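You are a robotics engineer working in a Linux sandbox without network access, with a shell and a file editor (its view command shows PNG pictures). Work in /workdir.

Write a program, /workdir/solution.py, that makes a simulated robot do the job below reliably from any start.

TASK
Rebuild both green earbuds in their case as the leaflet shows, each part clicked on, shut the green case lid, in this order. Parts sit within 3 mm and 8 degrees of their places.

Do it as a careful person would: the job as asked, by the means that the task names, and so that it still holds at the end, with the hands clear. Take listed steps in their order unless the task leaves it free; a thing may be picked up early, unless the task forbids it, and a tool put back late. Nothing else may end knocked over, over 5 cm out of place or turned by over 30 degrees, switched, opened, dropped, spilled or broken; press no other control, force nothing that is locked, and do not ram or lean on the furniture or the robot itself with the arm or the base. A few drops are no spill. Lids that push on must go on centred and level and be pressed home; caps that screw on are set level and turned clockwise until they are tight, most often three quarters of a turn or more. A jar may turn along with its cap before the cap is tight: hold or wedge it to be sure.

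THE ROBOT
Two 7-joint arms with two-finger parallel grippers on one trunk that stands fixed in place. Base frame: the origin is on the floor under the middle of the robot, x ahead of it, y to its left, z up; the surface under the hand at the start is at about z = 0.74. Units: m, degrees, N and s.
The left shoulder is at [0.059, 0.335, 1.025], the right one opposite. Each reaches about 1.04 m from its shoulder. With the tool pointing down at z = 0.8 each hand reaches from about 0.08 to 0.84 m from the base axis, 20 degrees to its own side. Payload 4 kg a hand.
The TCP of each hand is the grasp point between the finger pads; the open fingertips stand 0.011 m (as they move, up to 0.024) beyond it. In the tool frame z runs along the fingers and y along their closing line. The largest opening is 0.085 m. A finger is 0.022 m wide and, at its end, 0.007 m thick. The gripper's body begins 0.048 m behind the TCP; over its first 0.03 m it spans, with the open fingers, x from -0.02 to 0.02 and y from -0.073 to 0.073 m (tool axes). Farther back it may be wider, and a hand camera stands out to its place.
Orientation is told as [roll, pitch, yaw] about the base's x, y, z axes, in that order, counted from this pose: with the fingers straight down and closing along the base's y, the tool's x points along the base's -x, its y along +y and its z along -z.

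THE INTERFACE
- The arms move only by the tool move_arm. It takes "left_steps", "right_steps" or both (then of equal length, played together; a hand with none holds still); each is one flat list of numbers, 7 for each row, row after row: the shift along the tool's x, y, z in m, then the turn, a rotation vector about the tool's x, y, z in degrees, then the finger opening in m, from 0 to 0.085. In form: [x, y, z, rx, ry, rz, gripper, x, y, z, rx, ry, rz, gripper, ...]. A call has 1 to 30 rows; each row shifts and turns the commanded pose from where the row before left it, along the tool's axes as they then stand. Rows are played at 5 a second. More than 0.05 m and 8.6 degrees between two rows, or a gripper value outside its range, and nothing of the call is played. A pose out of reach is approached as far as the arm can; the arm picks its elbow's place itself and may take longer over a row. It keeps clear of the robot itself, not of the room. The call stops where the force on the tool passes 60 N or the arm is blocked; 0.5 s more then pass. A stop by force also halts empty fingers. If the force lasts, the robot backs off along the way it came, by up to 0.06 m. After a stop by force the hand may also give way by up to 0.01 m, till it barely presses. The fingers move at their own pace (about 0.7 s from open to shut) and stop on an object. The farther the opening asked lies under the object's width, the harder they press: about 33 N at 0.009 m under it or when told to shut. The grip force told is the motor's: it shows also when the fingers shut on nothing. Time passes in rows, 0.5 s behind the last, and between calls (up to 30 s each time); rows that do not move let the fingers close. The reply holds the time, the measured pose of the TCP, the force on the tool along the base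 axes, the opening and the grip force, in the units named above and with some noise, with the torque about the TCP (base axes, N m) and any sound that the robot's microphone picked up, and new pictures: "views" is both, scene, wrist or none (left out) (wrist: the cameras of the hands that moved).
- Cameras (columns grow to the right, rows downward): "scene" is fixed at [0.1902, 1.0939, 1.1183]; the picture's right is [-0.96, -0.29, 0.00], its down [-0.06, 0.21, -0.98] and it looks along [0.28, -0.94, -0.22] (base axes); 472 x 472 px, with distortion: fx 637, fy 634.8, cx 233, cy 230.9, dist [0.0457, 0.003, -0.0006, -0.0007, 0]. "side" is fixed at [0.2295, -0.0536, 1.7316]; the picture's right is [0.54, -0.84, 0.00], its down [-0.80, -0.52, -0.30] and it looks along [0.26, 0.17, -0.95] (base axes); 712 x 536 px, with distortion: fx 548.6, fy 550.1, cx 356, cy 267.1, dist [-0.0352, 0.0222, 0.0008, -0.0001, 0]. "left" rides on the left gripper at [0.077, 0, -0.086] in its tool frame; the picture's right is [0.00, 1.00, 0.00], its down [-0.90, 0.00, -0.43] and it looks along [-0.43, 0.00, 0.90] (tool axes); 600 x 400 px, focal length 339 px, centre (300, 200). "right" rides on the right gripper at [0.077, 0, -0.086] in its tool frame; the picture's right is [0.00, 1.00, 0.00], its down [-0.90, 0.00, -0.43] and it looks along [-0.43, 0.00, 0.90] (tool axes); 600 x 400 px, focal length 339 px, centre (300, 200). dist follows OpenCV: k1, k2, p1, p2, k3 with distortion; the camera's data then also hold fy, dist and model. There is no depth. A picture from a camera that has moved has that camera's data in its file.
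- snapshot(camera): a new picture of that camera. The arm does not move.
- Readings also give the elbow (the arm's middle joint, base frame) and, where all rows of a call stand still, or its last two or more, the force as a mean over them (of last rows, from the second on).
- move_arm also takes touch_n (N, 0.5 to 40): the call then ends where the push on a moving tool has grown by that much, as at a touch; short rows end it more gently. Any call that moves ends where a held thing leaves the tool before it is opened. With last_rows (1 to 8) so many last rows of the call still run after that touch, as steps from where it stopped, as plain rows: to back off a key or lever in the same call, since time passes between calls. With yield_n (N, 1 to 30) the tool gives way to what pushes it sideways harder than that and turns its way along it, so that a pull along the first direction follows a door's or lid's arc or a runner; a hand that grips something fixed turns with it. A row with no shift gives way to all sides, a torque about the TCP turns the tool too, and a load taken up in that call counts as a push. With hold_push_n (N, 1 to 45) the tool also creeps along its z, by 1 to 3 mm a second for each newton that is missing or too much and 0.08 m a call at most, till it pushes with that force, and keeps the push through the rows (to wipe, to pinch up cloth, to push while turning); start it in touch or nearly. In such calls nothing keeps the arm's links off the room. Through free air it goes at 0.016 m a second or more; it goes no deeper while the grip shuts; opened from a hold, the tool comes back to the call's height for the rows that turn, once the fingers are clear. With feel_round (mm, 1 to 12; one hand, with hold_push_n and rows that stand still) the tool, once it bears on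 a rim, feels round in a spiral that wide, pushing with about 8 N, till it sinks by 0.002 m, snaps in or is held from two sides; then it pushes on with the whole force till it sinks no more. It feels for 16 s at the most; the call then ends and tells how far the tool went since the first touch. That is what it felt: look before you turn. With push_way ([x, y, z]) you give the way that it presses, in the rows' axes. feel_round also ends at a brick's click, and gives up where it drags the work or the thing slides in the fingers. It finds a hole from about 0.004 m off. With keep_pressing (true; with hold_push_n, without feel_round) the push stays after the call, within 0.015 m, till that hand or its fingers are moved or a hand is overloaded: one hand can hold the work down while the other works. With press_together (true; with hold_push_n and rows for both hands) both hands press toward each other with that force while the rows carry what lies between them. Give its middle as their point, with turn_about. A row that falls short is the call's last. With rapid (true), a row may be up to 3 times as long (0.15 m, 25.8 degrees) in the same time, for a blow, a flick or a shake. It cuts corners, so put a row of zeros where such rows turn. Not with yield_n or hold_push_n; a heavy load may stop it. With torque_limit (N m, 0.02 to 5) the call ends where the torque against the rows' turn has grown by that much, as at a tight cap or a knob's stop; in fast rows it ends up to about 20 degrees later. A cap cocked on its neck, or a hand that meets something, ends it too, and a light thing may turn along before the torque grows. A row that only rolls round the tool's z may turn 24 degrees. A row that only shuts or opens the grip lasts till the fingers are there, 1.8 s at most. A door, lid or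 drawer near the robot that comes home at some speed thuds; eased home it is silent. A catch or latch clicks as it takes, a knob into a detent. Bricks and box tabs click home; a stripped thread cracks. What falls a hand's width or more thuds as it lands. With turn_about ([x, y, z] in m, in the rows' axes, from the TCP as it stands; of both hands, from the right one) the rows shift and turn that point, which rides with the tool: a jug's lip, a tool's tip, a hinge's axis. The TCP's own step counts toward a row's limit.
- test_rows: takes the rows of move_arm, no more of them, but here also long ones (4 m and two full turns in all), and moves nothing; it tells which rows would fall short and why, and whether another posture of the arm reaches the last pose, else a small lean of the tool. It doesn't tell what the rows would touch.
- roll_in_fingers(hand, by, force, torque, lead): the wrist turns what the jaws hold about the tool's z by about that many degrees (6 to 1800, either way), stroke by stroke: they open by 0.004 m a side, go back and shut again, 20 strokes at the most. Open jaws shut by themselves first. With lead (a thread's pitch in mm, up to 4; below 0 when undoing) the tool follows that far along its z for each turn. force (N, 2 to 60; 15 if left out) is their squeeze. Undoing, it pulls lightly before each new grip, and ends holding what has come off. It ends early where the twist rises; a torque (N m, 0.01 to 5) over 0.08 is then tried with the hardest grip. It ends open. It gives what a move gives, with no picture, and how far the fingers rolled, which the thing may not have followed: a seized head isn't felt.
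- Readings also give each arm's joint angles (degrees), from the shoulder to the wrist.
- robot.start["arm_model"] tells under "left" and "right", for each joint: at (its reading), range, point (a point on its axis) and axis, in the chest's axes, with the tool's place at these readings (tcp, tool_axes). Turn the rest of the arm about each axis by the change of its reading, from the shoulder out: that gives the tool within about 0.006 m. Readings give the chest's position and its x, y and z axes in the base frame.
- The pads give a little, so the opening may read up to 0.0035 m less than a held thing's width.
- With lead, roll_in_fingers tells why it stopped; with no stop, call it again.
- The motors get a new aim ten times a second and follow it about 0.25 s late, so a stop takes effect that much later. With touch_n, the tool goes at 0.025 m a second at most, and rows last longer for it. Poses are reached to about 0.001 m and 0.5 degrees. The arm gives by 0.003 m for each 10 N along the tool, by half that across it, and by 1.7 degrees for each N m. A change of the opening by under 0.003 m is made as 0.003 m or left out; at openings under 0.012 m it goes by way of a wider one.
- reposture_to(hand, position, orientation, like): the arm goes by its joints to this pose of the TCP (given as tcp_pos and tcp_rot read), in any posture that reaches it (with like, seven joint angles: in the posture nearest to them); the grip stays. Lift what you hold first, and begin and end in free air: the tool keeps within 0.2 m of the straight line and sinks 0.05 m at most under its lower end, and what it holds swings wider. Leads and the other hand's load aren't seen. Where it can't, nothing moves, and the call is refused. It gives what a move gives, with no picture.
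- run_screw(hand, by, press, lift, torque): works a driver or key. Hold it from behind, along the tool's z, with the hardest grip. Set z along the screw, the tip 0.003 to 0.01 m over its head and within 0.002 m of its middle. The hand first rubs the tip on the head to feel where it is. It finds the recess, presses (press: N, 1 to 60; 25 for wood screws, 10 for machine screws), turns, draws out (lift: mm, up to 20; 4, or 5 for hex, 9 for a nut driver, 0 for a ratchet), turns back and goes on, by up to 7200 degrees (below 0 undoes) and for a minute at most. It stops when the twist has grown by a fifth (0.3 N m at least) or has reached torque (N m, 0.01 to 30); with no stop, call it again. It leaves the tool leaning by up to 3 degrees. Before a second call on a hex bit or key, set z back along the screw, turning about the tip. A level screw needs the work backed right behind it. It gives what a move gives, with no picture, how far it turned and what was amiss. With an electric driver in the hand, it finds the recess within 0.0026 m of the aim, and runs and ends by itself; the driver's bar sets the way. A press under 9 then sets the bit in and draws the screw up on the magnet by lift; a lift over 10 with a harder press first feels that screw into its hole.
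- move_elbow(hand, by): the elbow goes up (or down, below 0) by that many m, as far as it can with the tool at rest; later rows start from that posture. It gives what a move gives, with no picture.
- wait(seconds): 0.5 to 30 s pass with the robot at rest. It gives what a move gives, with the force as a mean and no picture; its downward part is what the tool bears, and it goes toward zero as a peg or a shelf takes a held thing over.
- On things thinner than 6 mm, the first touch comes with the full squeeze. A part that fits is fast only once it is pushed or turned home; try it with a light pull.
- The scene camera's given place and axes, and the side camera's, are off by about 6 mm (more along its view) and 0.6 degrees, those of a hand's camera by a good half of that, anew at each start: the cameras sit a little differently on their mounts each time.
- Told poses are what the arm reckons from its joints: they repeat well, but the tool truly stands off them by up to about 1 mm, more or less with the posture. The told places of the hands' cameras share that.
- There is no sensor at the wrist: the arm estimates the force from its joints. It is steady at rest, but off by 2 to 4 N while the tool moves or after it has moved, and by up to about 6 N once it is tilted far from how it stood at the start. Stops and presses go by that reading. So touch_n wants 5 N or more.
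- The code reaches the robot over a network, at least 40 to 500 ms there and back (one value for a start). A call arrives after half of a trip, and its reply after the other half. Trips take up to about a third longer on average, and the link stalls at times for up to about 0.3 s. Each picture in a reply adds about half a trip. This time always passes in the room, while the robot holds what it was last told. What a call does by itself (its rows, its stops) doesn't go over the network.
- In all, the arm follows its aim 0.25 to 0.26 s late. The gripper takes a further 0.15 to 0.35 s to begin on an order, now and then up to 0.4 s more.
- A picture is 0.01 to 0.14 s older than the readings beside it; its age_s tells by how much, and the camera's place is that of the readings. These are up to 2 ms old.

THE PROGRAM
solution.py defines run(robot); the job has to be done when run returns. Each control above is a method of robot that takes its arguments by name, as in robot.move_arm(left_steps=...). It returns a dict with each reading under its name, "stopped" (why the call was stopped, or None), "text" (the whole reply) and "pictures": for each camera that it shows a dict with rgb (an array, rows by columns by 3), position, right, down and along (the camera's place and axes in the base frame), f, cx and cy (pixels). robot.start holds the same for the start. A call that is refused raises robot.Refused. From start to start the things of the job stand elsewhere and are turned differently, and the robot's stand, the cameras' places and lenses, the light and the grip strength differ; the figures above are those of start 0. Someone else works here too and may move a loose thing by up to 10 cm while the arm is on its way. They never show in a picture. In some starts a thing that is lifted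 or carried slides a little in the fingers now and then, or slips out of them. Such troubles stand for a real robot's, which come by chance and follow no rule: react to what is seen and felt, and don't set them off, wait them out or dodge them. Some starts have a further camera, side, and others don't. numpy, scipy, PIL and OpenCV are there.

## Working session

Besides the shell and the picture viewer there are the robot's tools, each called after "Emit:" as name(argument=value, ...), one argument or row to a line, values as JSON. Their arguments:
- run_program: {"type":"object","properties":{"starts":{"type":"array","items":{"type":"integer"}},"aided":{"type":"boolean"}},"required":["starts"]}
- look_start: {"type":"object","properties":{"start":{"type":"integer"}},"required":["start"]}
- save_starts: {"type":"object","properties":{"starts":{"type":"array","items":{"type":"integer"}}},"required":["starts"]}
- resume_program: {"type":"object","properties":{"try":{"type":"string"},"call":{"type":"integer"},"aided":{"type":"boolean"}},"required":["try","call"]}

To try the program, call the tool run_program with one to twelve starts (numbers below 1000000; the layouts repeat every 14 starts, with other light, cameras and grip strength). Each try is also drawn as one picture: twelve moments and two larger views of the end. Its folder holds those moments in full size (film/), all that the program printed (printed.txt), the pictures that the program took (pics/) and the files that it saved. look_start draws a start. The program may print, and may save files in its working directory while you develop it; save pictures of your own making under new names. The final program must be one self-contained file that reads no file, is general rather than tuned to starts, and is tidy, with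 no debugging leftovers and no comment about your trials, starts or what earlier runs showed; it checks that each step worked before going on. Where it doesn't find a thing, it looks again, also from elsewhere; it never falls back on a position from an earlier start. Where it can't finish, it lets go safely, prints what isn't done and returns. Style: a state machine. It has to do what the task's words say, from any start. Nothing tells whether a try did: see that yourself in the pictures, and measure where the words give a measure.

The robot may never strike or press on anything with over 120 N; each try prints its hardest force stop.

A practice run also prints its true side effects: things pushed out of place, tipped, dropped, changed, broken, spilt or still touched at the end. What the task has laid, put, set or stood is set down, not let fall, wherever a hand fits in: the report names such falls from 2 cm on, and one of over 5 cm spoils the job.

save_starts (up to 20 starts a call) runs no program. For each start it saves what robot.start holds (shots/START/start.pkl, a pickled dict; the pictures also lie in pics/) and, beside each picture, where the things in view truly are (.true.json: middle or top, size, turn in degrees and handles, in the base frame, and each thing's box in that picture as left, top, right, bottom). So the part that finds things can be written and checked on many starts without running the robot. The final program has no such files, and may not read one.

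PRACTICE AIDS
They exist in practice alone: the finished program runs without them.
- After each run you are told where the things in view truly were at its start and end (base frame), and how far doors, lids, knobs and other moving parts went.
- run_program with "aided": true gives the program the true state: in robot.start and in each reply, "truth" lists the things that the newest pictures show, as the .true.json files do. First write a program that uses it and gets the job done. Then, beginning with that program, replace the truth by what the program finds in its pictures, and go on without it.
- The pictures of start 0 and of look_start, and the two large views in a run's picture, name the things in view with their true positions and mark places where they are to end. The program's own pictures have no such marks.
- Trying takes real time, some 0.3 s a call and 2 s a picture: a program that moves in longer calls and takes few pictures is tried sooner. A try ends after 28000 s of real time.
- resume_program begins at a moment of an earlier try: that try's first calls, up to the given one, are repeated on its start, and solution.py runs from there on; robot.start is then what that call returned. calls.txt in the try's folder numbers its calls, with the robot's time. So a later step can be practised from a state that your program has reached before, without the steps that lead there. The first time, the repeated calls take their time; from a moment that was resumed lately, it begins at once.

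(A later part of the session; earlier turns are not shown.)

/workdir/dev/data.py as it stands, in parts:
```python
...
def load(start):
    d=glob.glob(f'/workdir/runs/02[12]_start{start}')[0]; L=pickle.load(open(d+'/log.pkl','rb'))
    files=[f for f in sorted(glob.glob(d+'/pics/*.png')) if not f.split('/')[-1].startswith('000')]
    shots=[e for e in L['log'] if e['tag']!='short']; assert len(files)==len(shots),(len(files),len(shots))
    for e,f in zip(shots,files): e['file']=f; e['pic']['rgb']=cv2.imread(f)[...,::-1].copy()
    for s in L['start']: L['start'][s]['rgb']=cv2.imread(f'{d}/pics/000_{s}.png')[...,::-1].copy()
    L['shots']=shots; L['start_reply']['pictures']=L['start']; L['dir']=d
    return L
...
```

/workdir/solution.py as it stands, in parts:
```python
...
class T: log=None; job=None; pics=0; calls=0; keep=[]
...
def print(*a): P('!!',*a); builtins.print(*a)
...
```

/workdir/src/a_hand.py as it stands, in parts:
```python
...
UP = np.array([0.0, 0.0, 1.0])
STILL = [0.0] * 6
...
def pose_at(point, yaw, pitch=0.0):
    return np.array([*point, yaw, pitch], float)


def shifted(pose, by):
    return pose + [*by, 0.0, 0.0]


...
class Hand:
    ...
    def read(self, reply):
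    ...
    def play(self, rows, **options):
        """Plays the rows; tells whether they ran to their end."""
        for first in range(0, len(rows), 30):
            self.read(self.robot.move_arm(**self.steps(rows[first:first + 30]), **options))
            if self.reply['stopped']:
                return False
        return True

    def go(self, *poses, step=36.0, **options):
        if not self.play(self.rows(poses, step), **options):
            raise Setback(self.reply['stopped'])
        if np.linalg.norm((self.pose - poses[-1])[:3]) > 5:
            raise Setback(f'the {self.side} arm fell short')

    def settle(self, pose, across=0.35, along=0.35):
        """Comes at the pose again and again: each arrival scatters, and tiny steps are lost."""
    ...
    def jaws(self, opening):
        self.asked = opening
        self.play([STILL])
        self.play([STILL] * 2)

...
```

```bash
cd /workdir; head -c 7000 runs/023_start2/log.txt; ls runs/023_start2/pics | head -5; ls runs/023_start2/pics | wc -l
```

```text
wake l earbud body call 0 t0 cpu0
find_mat l earbud body call 0 t0 cpu0
calibrate l earbud body call 5 t8 cpu1
    outline [-12.7   2.4] 0.0 0.94 pic9
    outline [-16.1  -0.8] 0.0 0.93 pic15
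survey r earbud body call 39 t52 cpu1
    found dome[-142 -173]1.0; eaker[  32 -262]1.0; dome[  36 -112]1.0; eaker[-146   69]1.0; r tip[-162  126]0.9;  body[ 93 227]0.9; m lid[ -13 -158]0.9; m lid[ 41 153]0.9; r tip[-64  84]0.9;  body[82 68]0.8; ttery[-28  59]0.8; ttery[-82 -84]0.8; board[-27 -59]0.4; board[-42 156]0.2
study l earbud body call 68 t85 cpu7
    seen earbud body [ 92.  227.2   2.8] y-16 t0 s443 m0.99 True 3 pic27 | true ud body [ 90.8 226.4   2. ] y164.0 T0
    grip left [101.4 224.6   1.1] y-16 p0 o20.0 sq6.5 floor 740.0 held [0.  0.  1.1] -> False
grasp l earbud body call 79 t105 cpu8
    shifted m0.99 s447 [ 0.4  -0.49] turn -0.1 pic28 | true ud body [ 90.8 226.4   2. ] y164.0 T0
    touch True [101.8 224.1  -0.2] y-16 p0 f4.9 o19.9 g0 
    jaws 6.5 [101.3 224.4   0.9] y-16 p-0 f0.7 o9.7 g12 
bring l earbud body call 95 t130 cpu8
    shifted m0.99 s415 [0.19] turn -2.8 pic29 | true ud body [-87.2  12.4  40. ] y180.0 T1
insert l earbud body call 99 t135 cpu8
    outline [-1.4  0. ] -0.1 0.75 pic30
    touch True [ 9.  13.4 11.5] y-0 p0 f3.7 o9.7 g12 
    press [ 9.2 13.3 11.4] y-0 p0 f6.9 o9.7 g12 
    jaws 19.0 [ 9.4 13.6 12.4] y-0 p0 f2.6 o18.7 g0 
press_home l earbud body call 113 t154 cpu8
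    touch False [ 1.1 13.3 13.5] y-0 p0 f4.4 o0.0 g22 
    press [ 1.1 13.3 13.5] y-0 p0 f4.4 o0.0 g22 
    done pic31 | true ud body [-0.2 13.4 11. ] y-180.0 T0
study l earbud body call 120 t164 cpu8
    seen earbud body [80.9 67.9  6. ] y146 t9 s440 m0.97 False 3 pic34 | true ud body [79.8 67.4  5. ] y-34.0 T10
    grip left [98.5 60.9  1.1] y0 p0 o25.3 sq15.0 floor 740.0 held [26.  12.7 -3.6] -> [-80.2 -52.6   4.9] y210 p0
grasp l earbud body call 134 t180 cpu11
    shifted m0.99 s447 [0.41 0.07] turn 0.3 pic35 | true ud body [79.8 67.4  5. ] y-34.0 T10
    touch False [99.  60.5 -0.2] y-0 p0 f4.6 o25.0 g0 
!! grasp: the fingers met no floor
recover l earbud body call 143 t197 cpu12
study l earbud body call 145 t199 cpu12
    seen earbud body [80.9 68.1  6. ] y146 t8 s437 m0.97 False 3 pic38 | true ud body [79.8 67.4  5. ] y-34.0 T10
    grip left [73.6 73.1  7. ] y146 p12 o18.0 sq6.8 floor None held [-1.8  0.   2. ] -> [-52.6 -49.9   8.1] y0 p22
grasp l earbud body call 160 t216 cpu15
    shifted m0.99 s464 [ 0.15 -0.14] turn 0.3 pic39 | true ud body [79.8 67.4  5. ] y-34.0 T10
    jaws 6.8 [74.3 72.8  7.2] y146 p12 f2.2 o9.7 g10 
set_down l earbud body call 172 t232 cpu15
    touch True [-52.6 -49.1   8.1] y-0 p22 f4.2 o9.7 g10 
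    jaws 20.0 [-52.6 -49.    8.1] y-0 p22 f1.5 o20.3 g0 
study l earbud body call 182 t250 cpu15
    seen earbud body [-60.4 -48.4   6.8] y-2 t0 s360 m0.82 True 3 pic42 | true ud body [-62.2 -48.6   7. ] y179.0 T0
    grip left [-50.7 -48.7   5.1] y-2 p0 o20.0 sq6.5 floor 744.0 held [0.  0.  1.1] -> False
grasp l earbud body call 197 t264 cpu16
    shifted m0.96 s415 [ 0.5  -0.06] turn 0.5 pic43 | true ud body [-62.2 -48.6   7. ] y179.0 T0
    touch True [-50.6 -48.7   3.9] y-2 p0 f4.4 o20.3 g0 
    jaws 6.5 [-50.4 -49.1   5. ] y-2 p0 f-0.1 o9.7 g13 
bring l earbud body call 214 t287 cpu16
    shifted m0.99 s413 [-1.02] turn 0.2 pic44 | true ud body [-88.2 -13.6  39. ] y-180.0 T1
insert l earbud body call 218 t290 cpu16
    outline [-1.6  0. ] -0.2 0.76 pic45
    touch True [  9.9 -13.6  11.6] y-0 p-0 f4.8 o9.7 g12 
    press [  9.9 -13.6  11.6] y-0 p-0 f4.8 o9.7 g12 
    jaws 19.0 [ 10.  -13.5  12.1] y-0 p-0 f1.7 o19.1 g0 
press_home l earbud body call 231 t308 cpu16
    touch False [  1.  -13.7  13.4] y-0 p-0 f7.4 o0.0 g22 
    press [  1.  -13.7  13.4] y-0 p-0 f7.4 o0.0 g22 
    done pic46 | true ud body [ -0.2 -14.6  11. ] y180.0 T0
study l stick battery call 238 t319 cpu16
    seen stick battery [-27.7  58.8   6.1] y111 t1 s74 m0.86 False 3 pic49 | true battery [-28.2  58.4   6. ] y-69.0 T0
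    grip left [-20.7  61.4  13.1] y201 p48 o28.6 sq17.4 floor 744.0 held [-11.7  -0.    0.5] -> [-61.6  -7.3  13.1] y90 p48
grasp l stick battery call 251 t333 cpu18
    shifted m0.92 s84 [-0.21 -0.6 ] turn -0.3 pic50 | true battery [-28.2  58.4   6. ] y-69.0 T0
    touch True [-20.8  61.4  12. ] y201 p48 f3.4 o28.9 g0 
    jaws 17.4 [-20.6  61.4  13.4] y201 p48 f1.8 o20.7 g10 
set_down l stick battery call 271 t362 cpu18
    touch False [-61.6  -7.   12.2] y90 p48 f7.0 o20.7 g9 
    jaws 30.6 [-61.9  -7.3  11.7] y90 p48 f3.1 o30.8 g0 
study l stick battery call 279 t377 cpu18
    seen stick battery [-61.7   1.1   6. ] y-0 t0 s81 m0.87 True 3 pic53 | true battery [-62.2   0.4   6. ] y-180.0 T0
    grip left [-61.7   1.1   4.9] y-0 p0 o13.0 sq4.7 floor 744.0 held [0.  0.  0.9] -> False
grasp l stick battery call 294 t395 cpu19
    shifted m0.91 s79 [ 0.12 -0.03] turn 0.2 pic54 | true battery [-62.2   0.4   6. ] y-180.0 T0
    touch True [-61.4   0.5   4.2] y-0 p-0 f4.1 o13.3 g0 
    jaws 4.7 [-61.3   1.    4.9] y-0 p-0 f1.7 o5.9 g31 
bring l stick battery call 313 t419 cpu19
    shifted m-0.71 s-24 [-13.44] turn 85.1 pic55 | true battery [-77.2  13.4  39. ] y180.0 T2
!! bring: the stick battery does not sit in the fingers as it should
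recover l stick battery call 317 t422 cpu19
set_down l stick battery call 318 t423 cpu19
    touch True [-60.4  -0.    4.7] y-0 p-1 f3.8 o5.9 g31 
    jaws 15.0 [-60.6   0.    4.7] y-0 p-1 f1.2 o14.8 g0 
study l stick battery call 326 t434 cpu19
    seen stick battery [-60.9   0.4   6. ] y-0 t0 s80 m0.86 True 3 pic58 | true battery [-61.2  -0.6   6. ] y180.0 T0
    grip left [-60.9   0.4   4.9] y-0 p0 o13.0 sq4.7 floor 744.0 held [0.  0.  0.9] -> False
grasp l stick battery call 341 t448 cpu20
    shifted m0.89 s75 [0.38 0.1 ] turn -0.1 pic59 | true battery [-61.2  -0.6   6. ] y180.0 T0
    touch True [-60.7   0.1   4.2] y-0 p0 f3.1 o12.5 g0 
    jaws 4.7 [-60.8  -0.1   5.1] y-0 p0 f0.2 o5.9 g30 
bring l stick battery call 365 t477 cpu20
    shifted m-0.99 s-59 [-5.81] turn 75.8 pic60 | true battery [-76.2  13.4  39. ] y-180.0 T3
!! bring: the stick battery does not sit in the fingers as it should
recover l stick battery call 369 t481 cpu20
set_down l stick battery call 370 t482 cpu20
    touch True [-62.    0.1   4.6] y-0 p-0 f2.8 o5.9 g31 
    jaws 15.0 [-62.    0.1   4.2] y-0 p-0 f3.0 o15.2 g0 
study l stick battery call 377 t492 cpu20
    seen stick battery [-61.5   0.1   6. ] y-0 t0 s81 m0.87 True 3 pic63 | true battery [-62.2  -0.6   6. ] y180.0 T0
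    grip left [-61.5   0.1   4.9] y-0 p0 o13.0 sq4.7 floor 744.0 held [0.  0.  0.9] -> False
grasp l stick battery call 392 t505 cpu21
    shifted m0.94 s78 [0.09 0.06] turn -0.1 pic64 | true battery [-62.2  -0.6   6. ] y180.0 T0
    touch True [-62.1   0.1   4.3] y-0 p0 f3.8 o13.7 g0 
    jaws 4.7 [-61.4   0.4   4.7] y-0 p0 f0.2 o5.9 g3 
bring l stick battery call 409 t526 cpu21
    shifted m-0.71 s-23 [-14.96] turn 84.1 pic65 | true battery [-76.2  13.4  40. ] y180.0 T1
!!000_left.json
000_left.png
000_right.json
000_right.png
000_scene.json
204
```

```bash
cd /workdir; ls runs/023_start2/pics | grep png | tr '\n' ' ' | head -c 900; cat > dev/crop.py <<'E'
"""crop.py RUN n[:x0,y0,w,h] ... -> v/a.png (pictures by the trace's numbers)"""
import sys,glob,cv2,numpy as np
d=glob.glob(f'/workdir/runs/{int(sys.argv[1]):03d}_*')[0]
fs=[f for f in sorted(glob.glob(d+'/pics/*.png'),key=lambda f:int(f.split('/')[-1].split('_')[0])) if not f.split('/')[-1].startswith('000')]
ims=[]; box=None
for a in sys.argv[2:]:
    n,*b=a.split(':')
    if b: box=[int(v) for v in b[0].split(',')] if b[0] else None
    im=cv2.imread(fs[int(n)-1])
    if box: x,y,w,h=box; im=cv2.resize(im[y:y+h,x:x+w],(400,int(400*h/w)),interpolation=cv2.INTER_CUBIC)
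    cv2.putText(im,n,(4,14),0,0.5,(0,255,255),1); ims.append(im)
W=max(i.shape[1] for i in ims); H=max(i.shape[0] for i in ims); per=1200//W
ims=[cv2.copyMakeBorder(i,0,H-i.shape[0],0,W-i.shape[1],0) for i in ims]
per=min(per,len(ims)); ims+=[ims[0]*0]*(-len(ims)%per)
cv2.imwrite('/workdir/v/a.png',np.vstack([np.hstack(ims[i:i+per]) for i in range(0,len(ims),per)]))
E
python3 dev/crop.py 23 55:220,190,160,160 60 29
```

```text
000_left.png 000_right.png 000_scene.png 000_side.png 001_left.png 002_right.png 006_left.png 011_left.png 014_left.png 018_left.png 020_left.png 023_left.png 025_left.png 033_right.png 037_right.png 040_right.png 043_right.png 045_right.png 047_right.png 051_right.png 055_right.png 058_right.png 062_right.png 065_right.png 069_right.png 075_left.png 078_left.png 082_left.png 086_left.png 091_left.png 095_left.png 103_left.png 119_left.png 121_left.png 142_left.png 149_left.png 154_left.png 158_left.png 166_left.png 179_left.png 183_left.png 187_left.png 195_left.png 219_left.png 224_left.png 228_left.png 235_left.png 252_left.png 254_left.png 272_left.png 279_left.png 283_left.png 286_left.png 294_left.png 324_left.png 328_left.png 332_left.png 340_left.png 358_left.png 374_left.png 378_left.png 382_left.png 389_left.png 412_left.png 427_left.png 431_left.png 435_left.png 442_left.png 4
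```

View /workdir/v/a.png

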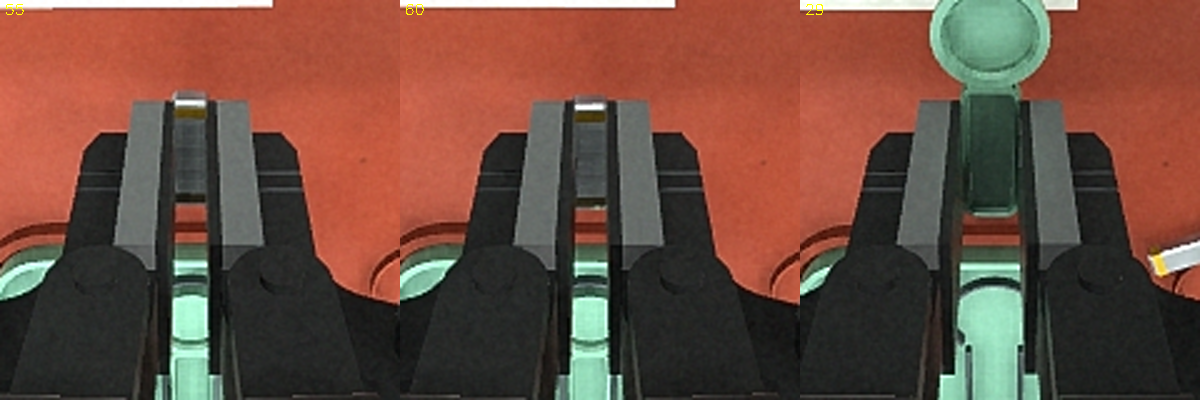

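```bash
cd /workdir; grep -n -B6 -A6 "missed\|left the tool" runs/023_start2/log.txt | cut -c1-170; tail -1 runs/023_start2/log.txt; ls -la --time-style=full-iso runs/023_start2 | head; ls -la --time-style=full-iso solution.py
```

```text
114-    seen stick battery [-61.7   0.5   6. ] y0 t0 s80 m0.87 True 3 pic68 | true battery [-62.2  -0.6   6. ] y-180.0 T0
115-    grip left [-61.7   0.5   4.9] y0 p0 o13.0 sq4.7 floor 744.0 held [0.  0.  0.9] -> False
116-grasp l stick battery call 436 t554 cpu21
117-    shifted m0.92 s79 [ 0.37 -0.28] turn -0.1 pic69 | true battery [-62.2  -0.6   6. ] y-180.0 T0
118-    touch True [-61.2  -0.3   4.1] y0 p-0 f3.3 o12.9 g0 
119-    jaws 4.7 [-61.2   1.1   8.1] y0 p0 f0.9 o3.9 g0 
120:!! grasp: the fingers missed the stick battery
121-recover l stick battery call 454 t576 cpu22
122-    jaws 7.9 [-61.2   1.1   8.2] y0 p0 f0.4 o8.2 g0 
123-study l stick battery call 457 t580 cpu22
124-    seen stick battery [-61.3  -2.3   6. ] y0 t0 s80 m0.88 True 3 pic72 | true battery [-62.2  -3.6   6. ] y-179.0 T0
125-    grip left [-61.3  -2.3   4.9] y0 p0 o13.0 sq4.7 floor 744.0 held [0.  0.  0.9] -> False
126-grasp l stick battery call 471 t593 cpu22
--
166-    seen stick battery [-62.2   0.6   6. ] y0 t0 s80 m0.89 True 3 pic87 | true battery [-63.2  -0.6   6. ] y-180.0 T0
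167-    grip left [-62.2   0.6   4.9] y0 p0 o13.0 sq4.7 floor 744.0 held [0.  0.  0.9] -> False
168-grasp l stick battery call 614 t752 cpu25
169-    shifted m0.93 s81 [ 0.27 -0.19] turn -0.2 pic88 | true battery [-63.2  -0.6   6. ] y-180.0 T0
170-    touch True [-62.3   0.8   4.2] y0 p0 f3.4 o12.9 g0 
171-    jaws 4.7 [-61.7   0.4   6.7] y0 p0 f3.2 o5.1 g4 
172:!! grasp: stopped in row 3 (left hand): the held thing left the tool; the commanded pose is now the measured one
173-recover l stick battery call 635 t777 cpu25
174-    jaws 7.9 [-61.8   0.6  13.9] y0 p0 f0.8 o8.2 g0 
175-study l stick battery call 638 t781 cpu25
176-    seen stick battery [-62.   -0.3   6. ] y0 t0 s84 m0.90 True 3 pic91 | true battery [-63.2  -1.6   6. ] y-180.0 T0
177-    grip left [-62.   -0.3   4.9] y0 p0 o13.0 sq4.7 floor 744.0 held [0.  0.  0.9] -> False
178-grasp l stick battery call 652 t794 cpu25
end call 728 cpu 27
total 1496
drwxr-xr-x  4 agent agent    4096 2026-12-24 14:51:54.794851558 +0000 .
drwxr-xr-x 45 agent agent    4096 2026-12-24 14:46:37.462838174 +0000 ..
-rw-r--r--  1 agent agent   15204 1970-01-01 00:00:00.000000000 +0000 calls.txt
drwxr-xr-x  2 agent agent    4096 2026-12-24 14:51:54.742851556 +0000 film
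-rw-r--r--  1 agent agent 1390391 1970-01-01 00:00:00.000000000 +0000 film.png
-rw-r--r--  1 agent agent   13612 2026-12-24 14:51:41.102354029 +0000 log.txt
drwxr-xr-x  2 agent agent   12288 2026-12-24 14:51:39.291746844 +0000 pics
-rw-r--r--  1 agent agent    1266 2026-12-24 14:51:41.102354029 +0000 printed.txt
-rw-r--r--  1 agent agent   75622 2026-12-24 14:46:37.468569653 +0000 solution.py
-rw-r--r-- 1 agent agent 75622 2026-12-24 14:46:22.429917477 +0000 solution.py
```

```bash
cd /workdir; sed -n '1,3p;440,456p;620,636p' runs/023_start2/calls.txt | cut -c1-250
```

```text
1 1.3 s move_arm
2 2.1 s move_arm
3 5.5 s move_arm
440 558.1 s move_arm
441 559.6 s move_arm
442 560.4 s move_arm
443 561.7 s move_arm
444 564.1 s move_arm
445 565.2 s move_arm
446 566.4 s move_arm
447 567.6 s move_arm
448 568.7 s move_arm
449 569.9 s move_arm
450 571.1 s move_arm
451 572.2 s move_arm
452 573.4 s move_arm
453 575.4 s move_arm
454 576.4 s move_arm
455 577.7 s move_arm
456 578.6 s move_arm
620 758.7 s move_arm
621 760.0 s move_arm
622 761.2 s move_arm
623 762.4 s move_arm
624 763.6 s move_arm
625 764.7 s move_arm
626 765.9 s move_arm
627 767.1 s move_arm
628 769.4 s move_arm
629 770.6 s move_arm
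630 771.8 s move_arm
631 772.9 s move_arm
632 774.1 s move_arm
633 775.3 s move_arm
634 776.4 s move_arm
635 777.3 s move_arm
636 778.6 s move_arm
```

```bash
cd /workdir; cat > dev/x_settle.py <<'E'
def run(robot):
    np.set_printoptions(suppress=True,linewidth=200,precision=2)
    h=Hand(robot,'left'); h.asked=13; f=open('log.txt','w')
    h.go(shifted(h.pose,5*UP)); p0=h.pose[:3].copy(); cmd=np.zeros(3); rng=np.random.default_rng(0)
    def do(tag,moves,rest=1):
        nonlocal cmd
        h.play([[*(h.axes.T@np.array(m,float)),0,0,0] for m in moves]+[STILL]*rest); cmd=cmd+np.sum(moves,0) if moves else cmd
        print(tag,cmd,h.pose[:3]-p0-cmd,round(h.push,1),file=f)
    for i in range(3): do('still',[])
    for i in range(8): do('z2.5',[2.5*UP,-2.5*UP])
    for i in range(8): do('z2.5r',[2.5*UP,0*UP,-2.5*UP],2)
    for i in range(8): do('z6r',[6*UP,0*UP,-3*UP,-3*UP],2)
    for i in range(8): do('z-.3',[-0.3*UP],2)
    for i in range(8): do('z+.3',[0.3*UP],2)
    for i in range(8): do('x.3',[[.3,0,0]],2)
    for i in range(8): do('y.3',[[0,.3,0]],2)
    for i in range(8): do('y-.3',[[0,-.3,0]],2)
E
cat src/a_hand.py dev/x_settle.py > solution.py
```

```text
(no output)
```

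Emit:
resume_program(
  try="023_start2",
  call=302,
)

```text
start 2: the program crashed; ended at 405 s after 0 calls; force stops 0; side effects: none; picture: runs/024_start2/film.png
truly, at the start (base frame, m): earbud body middle [0.639, 0.098, 0.745], turned -34.0 degrees; earbud body middle [0.65, 0.257, 0.742], turned 164.0 degrees; stick battery middle [0.531, 0.089, 0.746], turned -69.0 degrees; stem board middle [0.516, 0.186, 0.745], turned -78.0 degrees; stem lid middle [0.599, 0.182, 0.747], turned -104.0 degrees; earbud speaker middle [0.412, 0.099, 0.743], turned 166.0 degrees; earbud dome middle [0.594, -0.082, 0.751], turned 101.0 degrees; soft ear tip middle [0.397, 0.156, 0.744], turned -42.0 degrees; stick battery middle [0.477, -0.054, 0.746], turned -82.0 degrees; stem board middle [0.531, -0.029, 0.746], turned -108.0 degrees; stem lid middle [0.546, -0.127, 0.747], turned -85.0 degrees; earbud speaker middle [0.591, -0.232, 0.743], turned -107.0 degrees; earbud dome middle [0.417, -0.143, 0.747], turned 17.0 degrees; soft ear tip middle [0.495, 0.114, 0.748], turned -8.0 degrees; green case lid middle [0.611, 0.03, 0.777], turned to 106.0 degrees (shut 0.0, open 106.0); green earbud case middle [0.558, 0.03, 0.748], turned -90.0 degrees
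truly, at the end (base frame, m): earbud body middle [0.559, 0.016, 0.751], turned 180.0 degrees; earbud body middle [0.559, 0.043, 0.751], turned 180.0 degrees; stick battery middle [0.497, 0.031, 0.746], turned -180.0 degrees; stem board middle [0.516, 0.186, 0.745], turned -78.0 degrees; stem lid middle [0.599, 0.182, 0.747], turned -104.0 degrees; earbud speaker middle [0.412, 0.099, 0.743], turned 166.0 degrees; earbud dome middle [0.594, -0.082, 0.751], turned 101.0 degrees; soft ear tip middle [0.397, 0.156, 0.744], turned -42.0 degrees; stick battery middle [0.477, -0.054, 0.746], turned -82.0 degrees; stem board middle [0.531, -0.029, 0.746], turned -108.0 degrees; stem lid middle [0.546, -0.127, 0.747], turned -85.0 degrees; earbud speaker middle [0.591, -0.232, 0.743], turned -107.0 degrees; earbud dome middle [0.417, -0.143, 0.747], turned 17.0 degrees; soft ear tip middle [0.495, 0.114, 0.748], turned -8.0 degrees; green case lid middle [0.611, 0.029, 0.777], turned to 106.0 degrees (shut 0.0, open 106.0); green earbud case middle [0.558, 0.03, 0.748], turned -91.0 degrees
truly, parts that move: green case lid turns from 0 (shut) to 106 (open) degrees: 106 at the start, 105.9 to 106 on the way, 106 at the end
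Traceback (most recent call last):
  File "solution.py", line 207, in run
    h=Hand(robot,'left'); h.asked=13; f=open('log.txt','w')
  File "solution.py", line 90, in __init__
    picture = robot.start['pictures'][side]
              ~~~~~~~~~~~~~~~~~~~~~~~^^^^^^
KeyError: 'left'
```

```bash
cd /workdir; sed -i "s|    h=Hand(robot,'left'); h.asked=13;|    robot.start=robot.move_arm(left_steps=[0,0,0,0,0,0,0.013],views='wrist'); h=Hand(robot,'left'); h.asked=13;|" dev/x_settle.py; cat src/a_hand.py dev/x_settle.py > solution.py
```

```text
(no output)
```

Emit:
resume_program(
  try="023_start2",
  call=302,
)

```text
start 2: the program ran to its end; ended at 493 s after 69 calls; force stops 0; side effects: none; picture: runs/025_start2/film.png
truly, at the start (base frame, m): earbud body middle [0.639, 0.098, 0.745], turned -34.0 degrees; earbud body middle [0.65, 0.257, 0.742], turned 164.0 degrees; stick battery middle [0.531, 0.089, 0.746], turned -69.0 degrees; stem board middle [0.516, 0.186, 0.745], turned -78.0 degrees; stem lid middle [0.599, 0.182, 0.747], turned -104.0 degrees; earbud speaker middle [0.412, 0.099, 0.743], turned 166.0 degrees; earbud dome middle [0.594, -0.082, 0.751], turned 101.0 degrees; soft ear tip middle [0.397, 0.156, 0.744], turned -42.0 degrees; stick battery middle [0.477, -0.054, 0.746], turned -82.0 degrees; stem board middle [0.531, -0.029, 0.746], turned -108.0 degrees; stem lid middle [0.546, -0.127, 0.747], turned -85.0 degrees; earbud speaker middle [0.591, -0.232, 0.743], turned -107.0 degrees; earbud dome middle [0.417, -0.143, 0.747], turned 17.0 degrees; soft ear tip middle [0.495, 0.114, 0.748], turned -8.0 degrees; green case lid middle [0.611, 0.03, 0.777], turned to 106.0 degrees (shut 0.0, open 106.0);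 green earbud case middle [0.558, 0.03, 0.748], turned -90.0 degrees
truly, at the end (base frame, m): earbud body middle [0.559, 0.016, 0.751], turned 180.0 degrees; earbud body middle [0.559, 0.043, 0.751], turned 180.0 degrees; stick battery middle [0.497, 0.031, 0.746], turned -180.0 degrees; stem board middle [0.516, 0.186, 0.745], turned -78.0 degrees; stem lid middle [0.599, 0.182, 0.747], turned -104.0 degrees; earbud speaker middle [0.412, 0.099, 0.743], turned 166.0 degrees; earbud dome middle [0.594, -0.082, 0.751], turned 101.0 degrees; soft ear tip middle [0.397, 0.156, 0.744], turned -42.0 degrees; stick battery middle [0.477, -0.054, 0.746], turned -82.0 degrees; stem board middle [0.531, -0.029, 0.746], turned -108.0 degrees; stem lid middle [0.546, -0.127, 0.747], turned -85.0 degrees; earbud speaker middle [0.591, -0.232, 0.743], turned -107.0 degrees; earbud dome middle [0.417, -0.143, 0.747], turned 17.0 degrees; soft ear tip middle [0.495, 0.114, 0.748], turned -8.0 degrees; green case lid middle [0.611, 0.029, 0.777], turned to 106.0 degrees (shut 0.0, open 106.0); green earbud case middle [0.558, 0.03, 0.748], turned -91.0 degrees
truly, parts that move: green case lid turns from 0 (shut) to 106 (open) degrees: 106 at the start, 106 to 106 on the way, 106 at the end
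```

```bash
cd /workdir; cat runs/025_start2/log.txt
```

```text
still [0. 0. 0.] [-0.1  0.  -0.3] -1.2
still [0. 0. 0.] [-0.1  0.  -0.2] -1.0
still [0. 0. 0.] [-0.1  0.  -0.2] -1.0
z2.5 [0. 0. 0.] [-0.2  0.1  0.3] 1.1
z2.5 [0. 0. 0.] [-0.1  0.1  0.4] 2.4
z2.5 [0. 0. 0.] [-0.5  0.3  0. ] 0.9
z2.5 [0. 0. 0.] [-0.5  0.4 -0.2] 1.9
z2.5 [0. 0. 0.] [-0.2  0.3  0.4] 1.8
z2.5 [0. 0. 0.] [-0.3  0.3 -0.1] 2.0
z2.5 [0. 0. 0.] [-0.3  0.5 -0.5] 0.6
z2.5 [0. 0. 0.] [-0.3  0.5 -0.3] 2.5
z2.5r [0. 0. 0.] [-0.3  0.5  0.3] 1.4
z2.5r [0. 0. 0.] [-0.4  0.6  0.1] 1.1
z2.5r [0. 0. 0.] [-0.3  0.5  0.3] 1.6
z2.5r [0. 0. 0.] [-0.1  0.4  0. ] 2.4
z2.5r [0. 0. 0.] [-0.5  0.6  0. ] 2.0
z2.5r [0. 0. 0.] [-0.3  0.5  0.2] 0.3
z2.5r [0. 0. 0.] [-0.2  0.5  0.1] 0.7
z2.5r [0. 0. 0.] [-0.3  0.6  0.1] -0.4
z6r [0. 0. 0.] [-0.6  0.7 -0.1] 2.7
z6r [0. 0. 0.] [-0.3  0.4 -0.2] 1.8
z6r [0. 0. 0.] [-0.4  0.2 -0.2] 0.8
z6r [0. 0. 0.] [-0.8  0.5  0.3] 1.3
z6r [0. 0. 0.] [-0.5  0.   0.3] 2.3
z6r [0. 0. 0.] [-0.4  0.4  0. ] 0.3
z6r [0. 0. 0.] [-0.5  0.2 -0.1] 1.2
z6r [0. 0. 0.] [-0.6  0.2  0. ] 1.7
z-.3 [ 0.   0.  -0.3] [-0.5  0.2  0.5] 1.7
z-.3 [ 0.   0.  -0.6] [-0.5  0.2  0.7] 1.7
z-.3 [ 0.   0.  -0.9] [-0.7 -0.1  0.1] 0.6
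z-.3 [ 0.   0.  -1.2] [-0.6 -0.1  0.4] 0.7
z-.3 [ 0.   0.  -1.5] [-0.6 -0.1  0.7] 0.8
z-.3 [ 0.   0.  -1.8] [-0.5  0.1 -0.3] 2.0
z-.3 [ 0.   0.  -2.1] [-0.4  0.1  0.1] 1.9
z-.3 [ 0.   0.  -2.4] [-0.4  0.1  0.3] 1.9
z+.3 [ 0.   0.  -2.1] [-0.4  0.1  0. ] 1.9
z+.3 [ 0.   0.  -1.8] [-0.4  0.1 -0.3] 2.0
z+.3 [ 0.   0.  -1.5] [-0.4  0.1 -0.6] 2.0
z+.3 [ 0.   0.  -1.2] [-0.4  0.1  0.3] 2.0
z+.3 [ 0.   0.  -0.9] [-0.4  0.1 -0.1] 2.0
z+.3 [ 0.   0.  -0.6] [-0.4  0.1 -0.4] 2.0
z+.3 [ 0.   0.  -0.3] [-0.7  0.2  0.4] 0.3
z+.3 [0. 0. 0.] [-0.7  0.2 -0. ] 0.3
x.3 [0.3 0.  0. ] [-1.   0.2 -0. ] 0.4
x.3 [0.6 0.  0. ] [-0.5  1.   0.1] 1.2
x.3 [0.9 0.  0. ] [-0.4  0.6  0.2] 1.5
x.3 [1.2 0.  0. ] [-0.7  0.5  0.3] 1.3
x.3 [1.5 0.  0. ] [-1.   0.6  0.3] 1.5
x.3 [1.8 0.  0. ] [-0.5 -0.2  0.4] 1.2
x.3 [2.1 0.  0. ] [-0.3  0.7  0.2] 0.5
x.3 [2.4 0.  0. ] [-0.6  0.7  0.2] 0.7
y.3 [2.4 0.3 0. ] [-0.6  0.4  0.1] 0.5
y.3 [2.4 0.6 0. ] [-0.6  0.1  0.1] 0.6
y.3 [2.4 0.9 0. ] [-0.6 -0.2  0.2] 0.6
y.3 [2.4 1.2 0. ] [ 0.   0.2 -0. ] 0.7
y.3 [2.4 1.5 0. ] [-0.4  0.3 -0.1] 0.7
y.3 [2.4 1.8 0. ] [-0.5  0.  -0.2] 0.6
y.3 [2.4 2.1 0. ] [-0.5 -0.3 -0.1] 0.7
y.3 [2.4 2.4 0. ] [-0.6  0.7  0.2] 0.9
y-.3 [2.4 2.1 0. ] [-0.6  1.  -0. ] 0.9
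y-.3 [2.4 1.8 0. ] [-0.4  0.1 -0.3] 0.2
y-.3 [2.4 1.5 0. ] [-0.4  0.4 -0.1] 0.1
y-.3 [2.4 1.2 0. ] [-0.4  0.7 -0.2] 0.1
y-.3 [2.4 0.9 0. ] [-0.4  1.  -0.2] 0.0
y-.3 [2.4 0.6 0. ] [-1.   0.6 -0. ] 0.2
y-.3 [2.4 0.3 0. ] [-0.4  0.2 -0.2] -0.1
y-.3 [ 2.4 -0.   0. ] [-0.4  0.5 -0. ] 0.1
```

```bash
cd /workdir; cat > dev/x_settle.py <<'E'
def run(robot):
    np.set_printoptions(suppress=True,linewidth=200,precision=2)
    h=Hand.__new__(Hand); h.robot=robot; h.side='left'; h.sign=1; h.asked=13; h.sounds=''; h.read(robot.start); f=open('log.txt','w')
    print(robot.start['text'],file=f)
    play=h.play
    def logged(rows,**k):
        r=play(rows,**k); print((np.sum(rows,0)[:3]@h.axes.T),h.pose,h.push,h.reply['stopped'],file=f); return r
    h.play=logged
    h.settle(pose_at([h.pose[0]-0.1,h.pose[1]+0.5,h.pose[2]+0.9],0),across=0.5,along=0.3)
    h.jaws(4.7); print(h.reply['text'],file=f)
E
cat src/a_hand.py dev/x_settle.py > solution.py
```

```text
(no output)
```

Emit:
resume_program(
  try="023_start2",
  call=452,
)

```text
start 2: the program ran to its end; ended at 580 s after 5 calls; force stops 0; side effects: eb cell0 is still touched; picture: runs/026_start2/film.png
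truly, at the start (base frame, m): earbud body middle [0.639, 0.098, 0.745], turned -34.0 degrees; earbud body middle [0.65, 0.257, 0.742], turned 164.0 degrees; stick battery middle [0.531, 0.089, 0.746], turned -69.0 degrees; stem board middle [0.516, 0.186, 0.745], turned -78.0 degrees; stem lid middle [0.599, 0.182, 0.747], turned -104.0 degrees; earbud speaker middle [0.412, 0.099, 0.743], turned 166.0 degrees; earbud dome middle [0.594, -0.082, 0.751], turned 101.0 degrees; soft ear tip middle [0.397, 0.156, 0.744], turned -42.0 degrees; stick battery middle [0.477, -0.054, 0.746], turned -82.0 degrees; stem board middle [0.531, -0.029, 0.746], turned -108.0 degrees; stem lid middle [0.546, -0.127, 0.747], turned -85.0 degrees; earbud speaker middle [0.591, -0.232, 0.743], turned -107.0 degrees; earbud dome middle [0.417, -0.143, 0.747], turned 17.0 degrees; soft ear tip middle [0.495, 0.114, 0.748], turned -8.0 degrees; green case lid middle [0.611, 0.03, 0.777], turned to 106.0 degrees (shut 0.0, open 106.0); green earbud case middle [0.558, 0.03, 0.748], turned -90.0 degrees
truly, at the end (base frame, m): earbud body middle [0.559, 0.016, 0.751], turned 180.0 degrees; earbud body middle [0.559, 0.043, 0.751], turned 180.0 degrees; stick battery middle [0.497, 0.031, 0.746], turned -180.0 degrees; stem board middle [0.516, 0.186, 0.745], turned -78.0 degrees; stem lid middle [0.599, 0.182, 0.747], turned -104.0 degrees; earbud speaker middle [0.412, 0.099, 0.743], turned 166.0 degrees; earbud dome middle [0.594, -0.082, 0.751], turned 101.0 degrees; soft ear tip middle [0.397, 0.156, 0.744], turned -42.0 degrees; stick battery middle [0.477, -0.054, 0.746], turned -82.0 degrees; stem board middle [0.531, -0.029, 0.746], turned -108.0 degrees; stem lid middle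 [0.546, -0.127, 0.747], turned -85.0 degrees; earbud speaker middle [0.591, -0.232, 0.743], turned -107.0 degrees; earbud dome middle [0.417, -0.143, 0.747], turned 17.0 degrees; soft ear tip middle [0.495, 0.114, 0.748], turned -8.0 degrees; green case lid middle [0.611, 0.029, 0.777], turned to 106.0 degrees (shut 0.0, open 106.0); green earbud case middle [0.558, 0.03, 0.748], turned -91.0 degrees
truly, parts that move: green case lid turns from 0 (shut) to 106 (open) degrees: 106 at the start, 106 to 106 on the way, 106 at the end
```

```bash
cd /workdir; cat runs/026_start2/log.txt
```

```text
(no output)
```

```bash
cd /workdir; cat > dev/x_settle.py <<'E'
def run(robot):
    np.set_printoptions(suppress=True,linewidth=200,precision=2)
    h=Hand.__new__(Hand); h.robot=robot; h.side='left'; h.sign=1; h.asked=13; h.sounds=''; h.read(robot.start); f=open('log.txt','w',1)
    print(robot.start['text'],file=f)
    play=h.play
    def logged(rows,**k):
        r=play(rows,**k); print((np.sum(rows,0)[:3]@h.axes.T),h.pose,h.push,h.reply['stopped'],file=f); return r
    h.play=logged
    h.settle(pose_at([h.pose[0]-0.3,h.pose[1]+0.7,h.pose[2]+0.9],0),across=0.5,along=0.3)
    h.jaws(4.7); print(h.reply['text'],file=f)
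E
cat src/a_hand.py dev/x_settle.py > solution.py
```

```text
(no output)
```

Emit:
resume_program(
  try="023_start2",
  call=452,
)

```text
start 2: the program ran to its end; ended at 577 s after 3 calls; force stops 0; side effects: eb cell0 is still touched; picture: runs/027_start2/film.png
truly, at the start (base frame, m): earbud body middle [0.639, 0.098, 0.745], turned -34.0 degrees; earbud body middle [0.65, 0.257, 0.742], turned 164.0 degrees; stick battery middle [0.531, 0.089, 0.746], turned -69.0 degrees; stem board middle [0.516, 0.186, 0.745], turned -78.0 degrees; stem lid middle [0.599, 0.182, 0.747], turned -104.0 degrees; earbud speaker middle [0.412, 0.099, 0.743], turned 166.0 degrees; earbud dome middle [0.594, -0.082, 0.751], turned 101.0 degrees; soft ear tip middle [0.397, 0.156, 0.744], turned -42.0 degrees; stick battery middle [0.477, -0.054, 0.746], turned -82.0 degrees; stem board middle [0.531, -0.029, 0.746], turned -108.0 degrees; stem lid middle [0.546, -0.127, 0.747], turned -85.0 degrees; earbud speaker middle [0.591, -0.232, 0.743], turned -107.0 degrees; earbud dome middle [0.417, -0.143, 0.747], turned 17.0 degrees; soft ear tip middle [0.495, 0.114, 0.748], turned -8.0 degrees; green case lid middle [0.611, 0.03, 0.777], turned to 106.0 degrees (shut 0.0, open 106.0); green earbud case middle [0.558, 0.03, 0.748], turned -90.0 degrees
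truly, at the end (base frame, m): earbud body middle [0.559, 0.016, 0.751], turned 180.0 degrees; earbud body middle [0.559, 0.043, 0.751], turned 180.0 degrees; stick battery middle [0.497, 0.03, 0.746], turned -180.0 degrees; stem board middle [0.516, 0.186, 0.745], turned -78.0 degrees; stem lid middle [0.599, 0.182, 0.747], turned -104.0 degrees; earbud speaker middle [0.412, 0.099, 0.743], turned 166.0 degrees; earbud dome middle [0.594, -0.082, 0.751], turned 101.0 degrees; soft ear tip middle [0.397, 0.156, 0.744], turned -42.0 degrees; stick battery middle [0.477, -0.054, 0.746], turned -82.0 degrees; stem board middle [0.531, -0.029, 0.746], turned -108.0 degrees; stem lid middle [0.546, -0.127, 0.747], turned -85.0 degrees; earbud speaker middle [0.591, -0.232, 0.743], turned -107.0 degrees; earbud dome middle [0.417, -0.143, 0.747], turned 17.0 degrees; soft ear tip middle [0.495, 0.114, 0.748], turned -8.0 degrees; green case lid middle [0.611, 0.029, 0.777], turned to 106.0 degrees (shut 0.0, open 106.0); green earbud case middle [0.558, 0.03, 0.748], turned -91.0 degrees
truly, parts that move: green case lid turns from 0 (shut) to 106 (open) degrees: 106 at the start, 106 to 106 on the way, 106 at the end
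```

```bash
cd /workdir; cat runs/027_start2/log.txt
```

```text
time: 573.4
left_tcp_pos: [0.4977, 0.0309, 0.77]
left_tcp_rot: [0.0, -0.1, -0.1]
left_wrist_force: [-1.9, -0.9, 1.7]
left_moment: [0.12, -0.36, -0.05]
left_opening: 0.0129
left_grip_force: 0.1
left_joint angles: [52.4, 50.9, 31.2, 89.1, 147.9, -49.0, -9.1]
left_elbow: [0.2651, 0.0738, 1.2881]
right_tcp_pos: [0.3508, -0.4503, 0.9999]
right_tcp_rot: [0.2, 0.1, 0.2]
right_wrist_force: [0.3, -1.2, 0.4]
right_moment: [0.11, 0.1, -0.04]
right_opening: 0.085
right_grip_force: 0.1
right_joint angles: [-85.8, 34.4, -95.9, 109.6, 35.0, 77.2, 160.0]
right_elbow: [0.065, -0.563, 1.3761]
left joints allow a turn about the tool's z of: [200.0, -190.0]
chest position: [0.0, 0.0001, 1.0249]
chest axes: [[1.0, 0.0, 0.0], [0.0, 1.0, 0.0], [0.0, 0.0, 1.0]]
[-0.27  0.63  0.81] [497.56  31.77 746.     0.2    0.1 ] 2.1 None
[0. 0. 0.] [497.81  31.63 747.8    0.1    0.2 ] 6.5 None
[0. 0. 0.] [497.81  31.73 747.8    0.1    0.2 ] 6.3 None
time: 577.4
left_tcp_pos: [0.4979, 0.0319, 0.7724]
left_tcp_rot: [-0.4, 0.2, 0.1]
left_wrist_force: [-2.4, -1.7, 6.3]
left_mean force: [-2.33, -1.82, 6.28]
left_moment: [0.25, -0.39, -0.06]
left_opening: 0.0
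left_grip_force: 0.1
left_joint angles: [51.9, 50.6, 31.0, 89.1, 147.7, -49.4, -8.8]
left_elbow: [0.267, 0.0761, 1.2891]
right_tcp_pos: [0.3508, -0.4503, 1.0]
right_tcp_rot: [0.2, 0.1, 0.2]
right_wrist_force: [0.2, -1.6, 0.6]
right_mean force: [0.11, -1.58, 0.68]
right_moment: [0.19, 0.06, -0.02]
right_opening: 0.085
right_grip_force: 0.1
right_joint angles: [-85.8, 34.4, -95.9, 109.6, 35.0, 77.2, 160.0]
right_elbow: [0.065, -0.563, 1.3761]
left joints allow a turn about the tool's z of: [200.0, -190.0]
chest position: [-0.0001, 0.0001, 1.0249]
chest axes: [[1.0, 0.0, 0.0001], [0.0, 1.0, 0.0], [-0.0001, 0.0, 1.0]]
```

```bash
cd /workdir; python3 dev/crop.py 23 40 41 42 43
```

```text
(no output)
```

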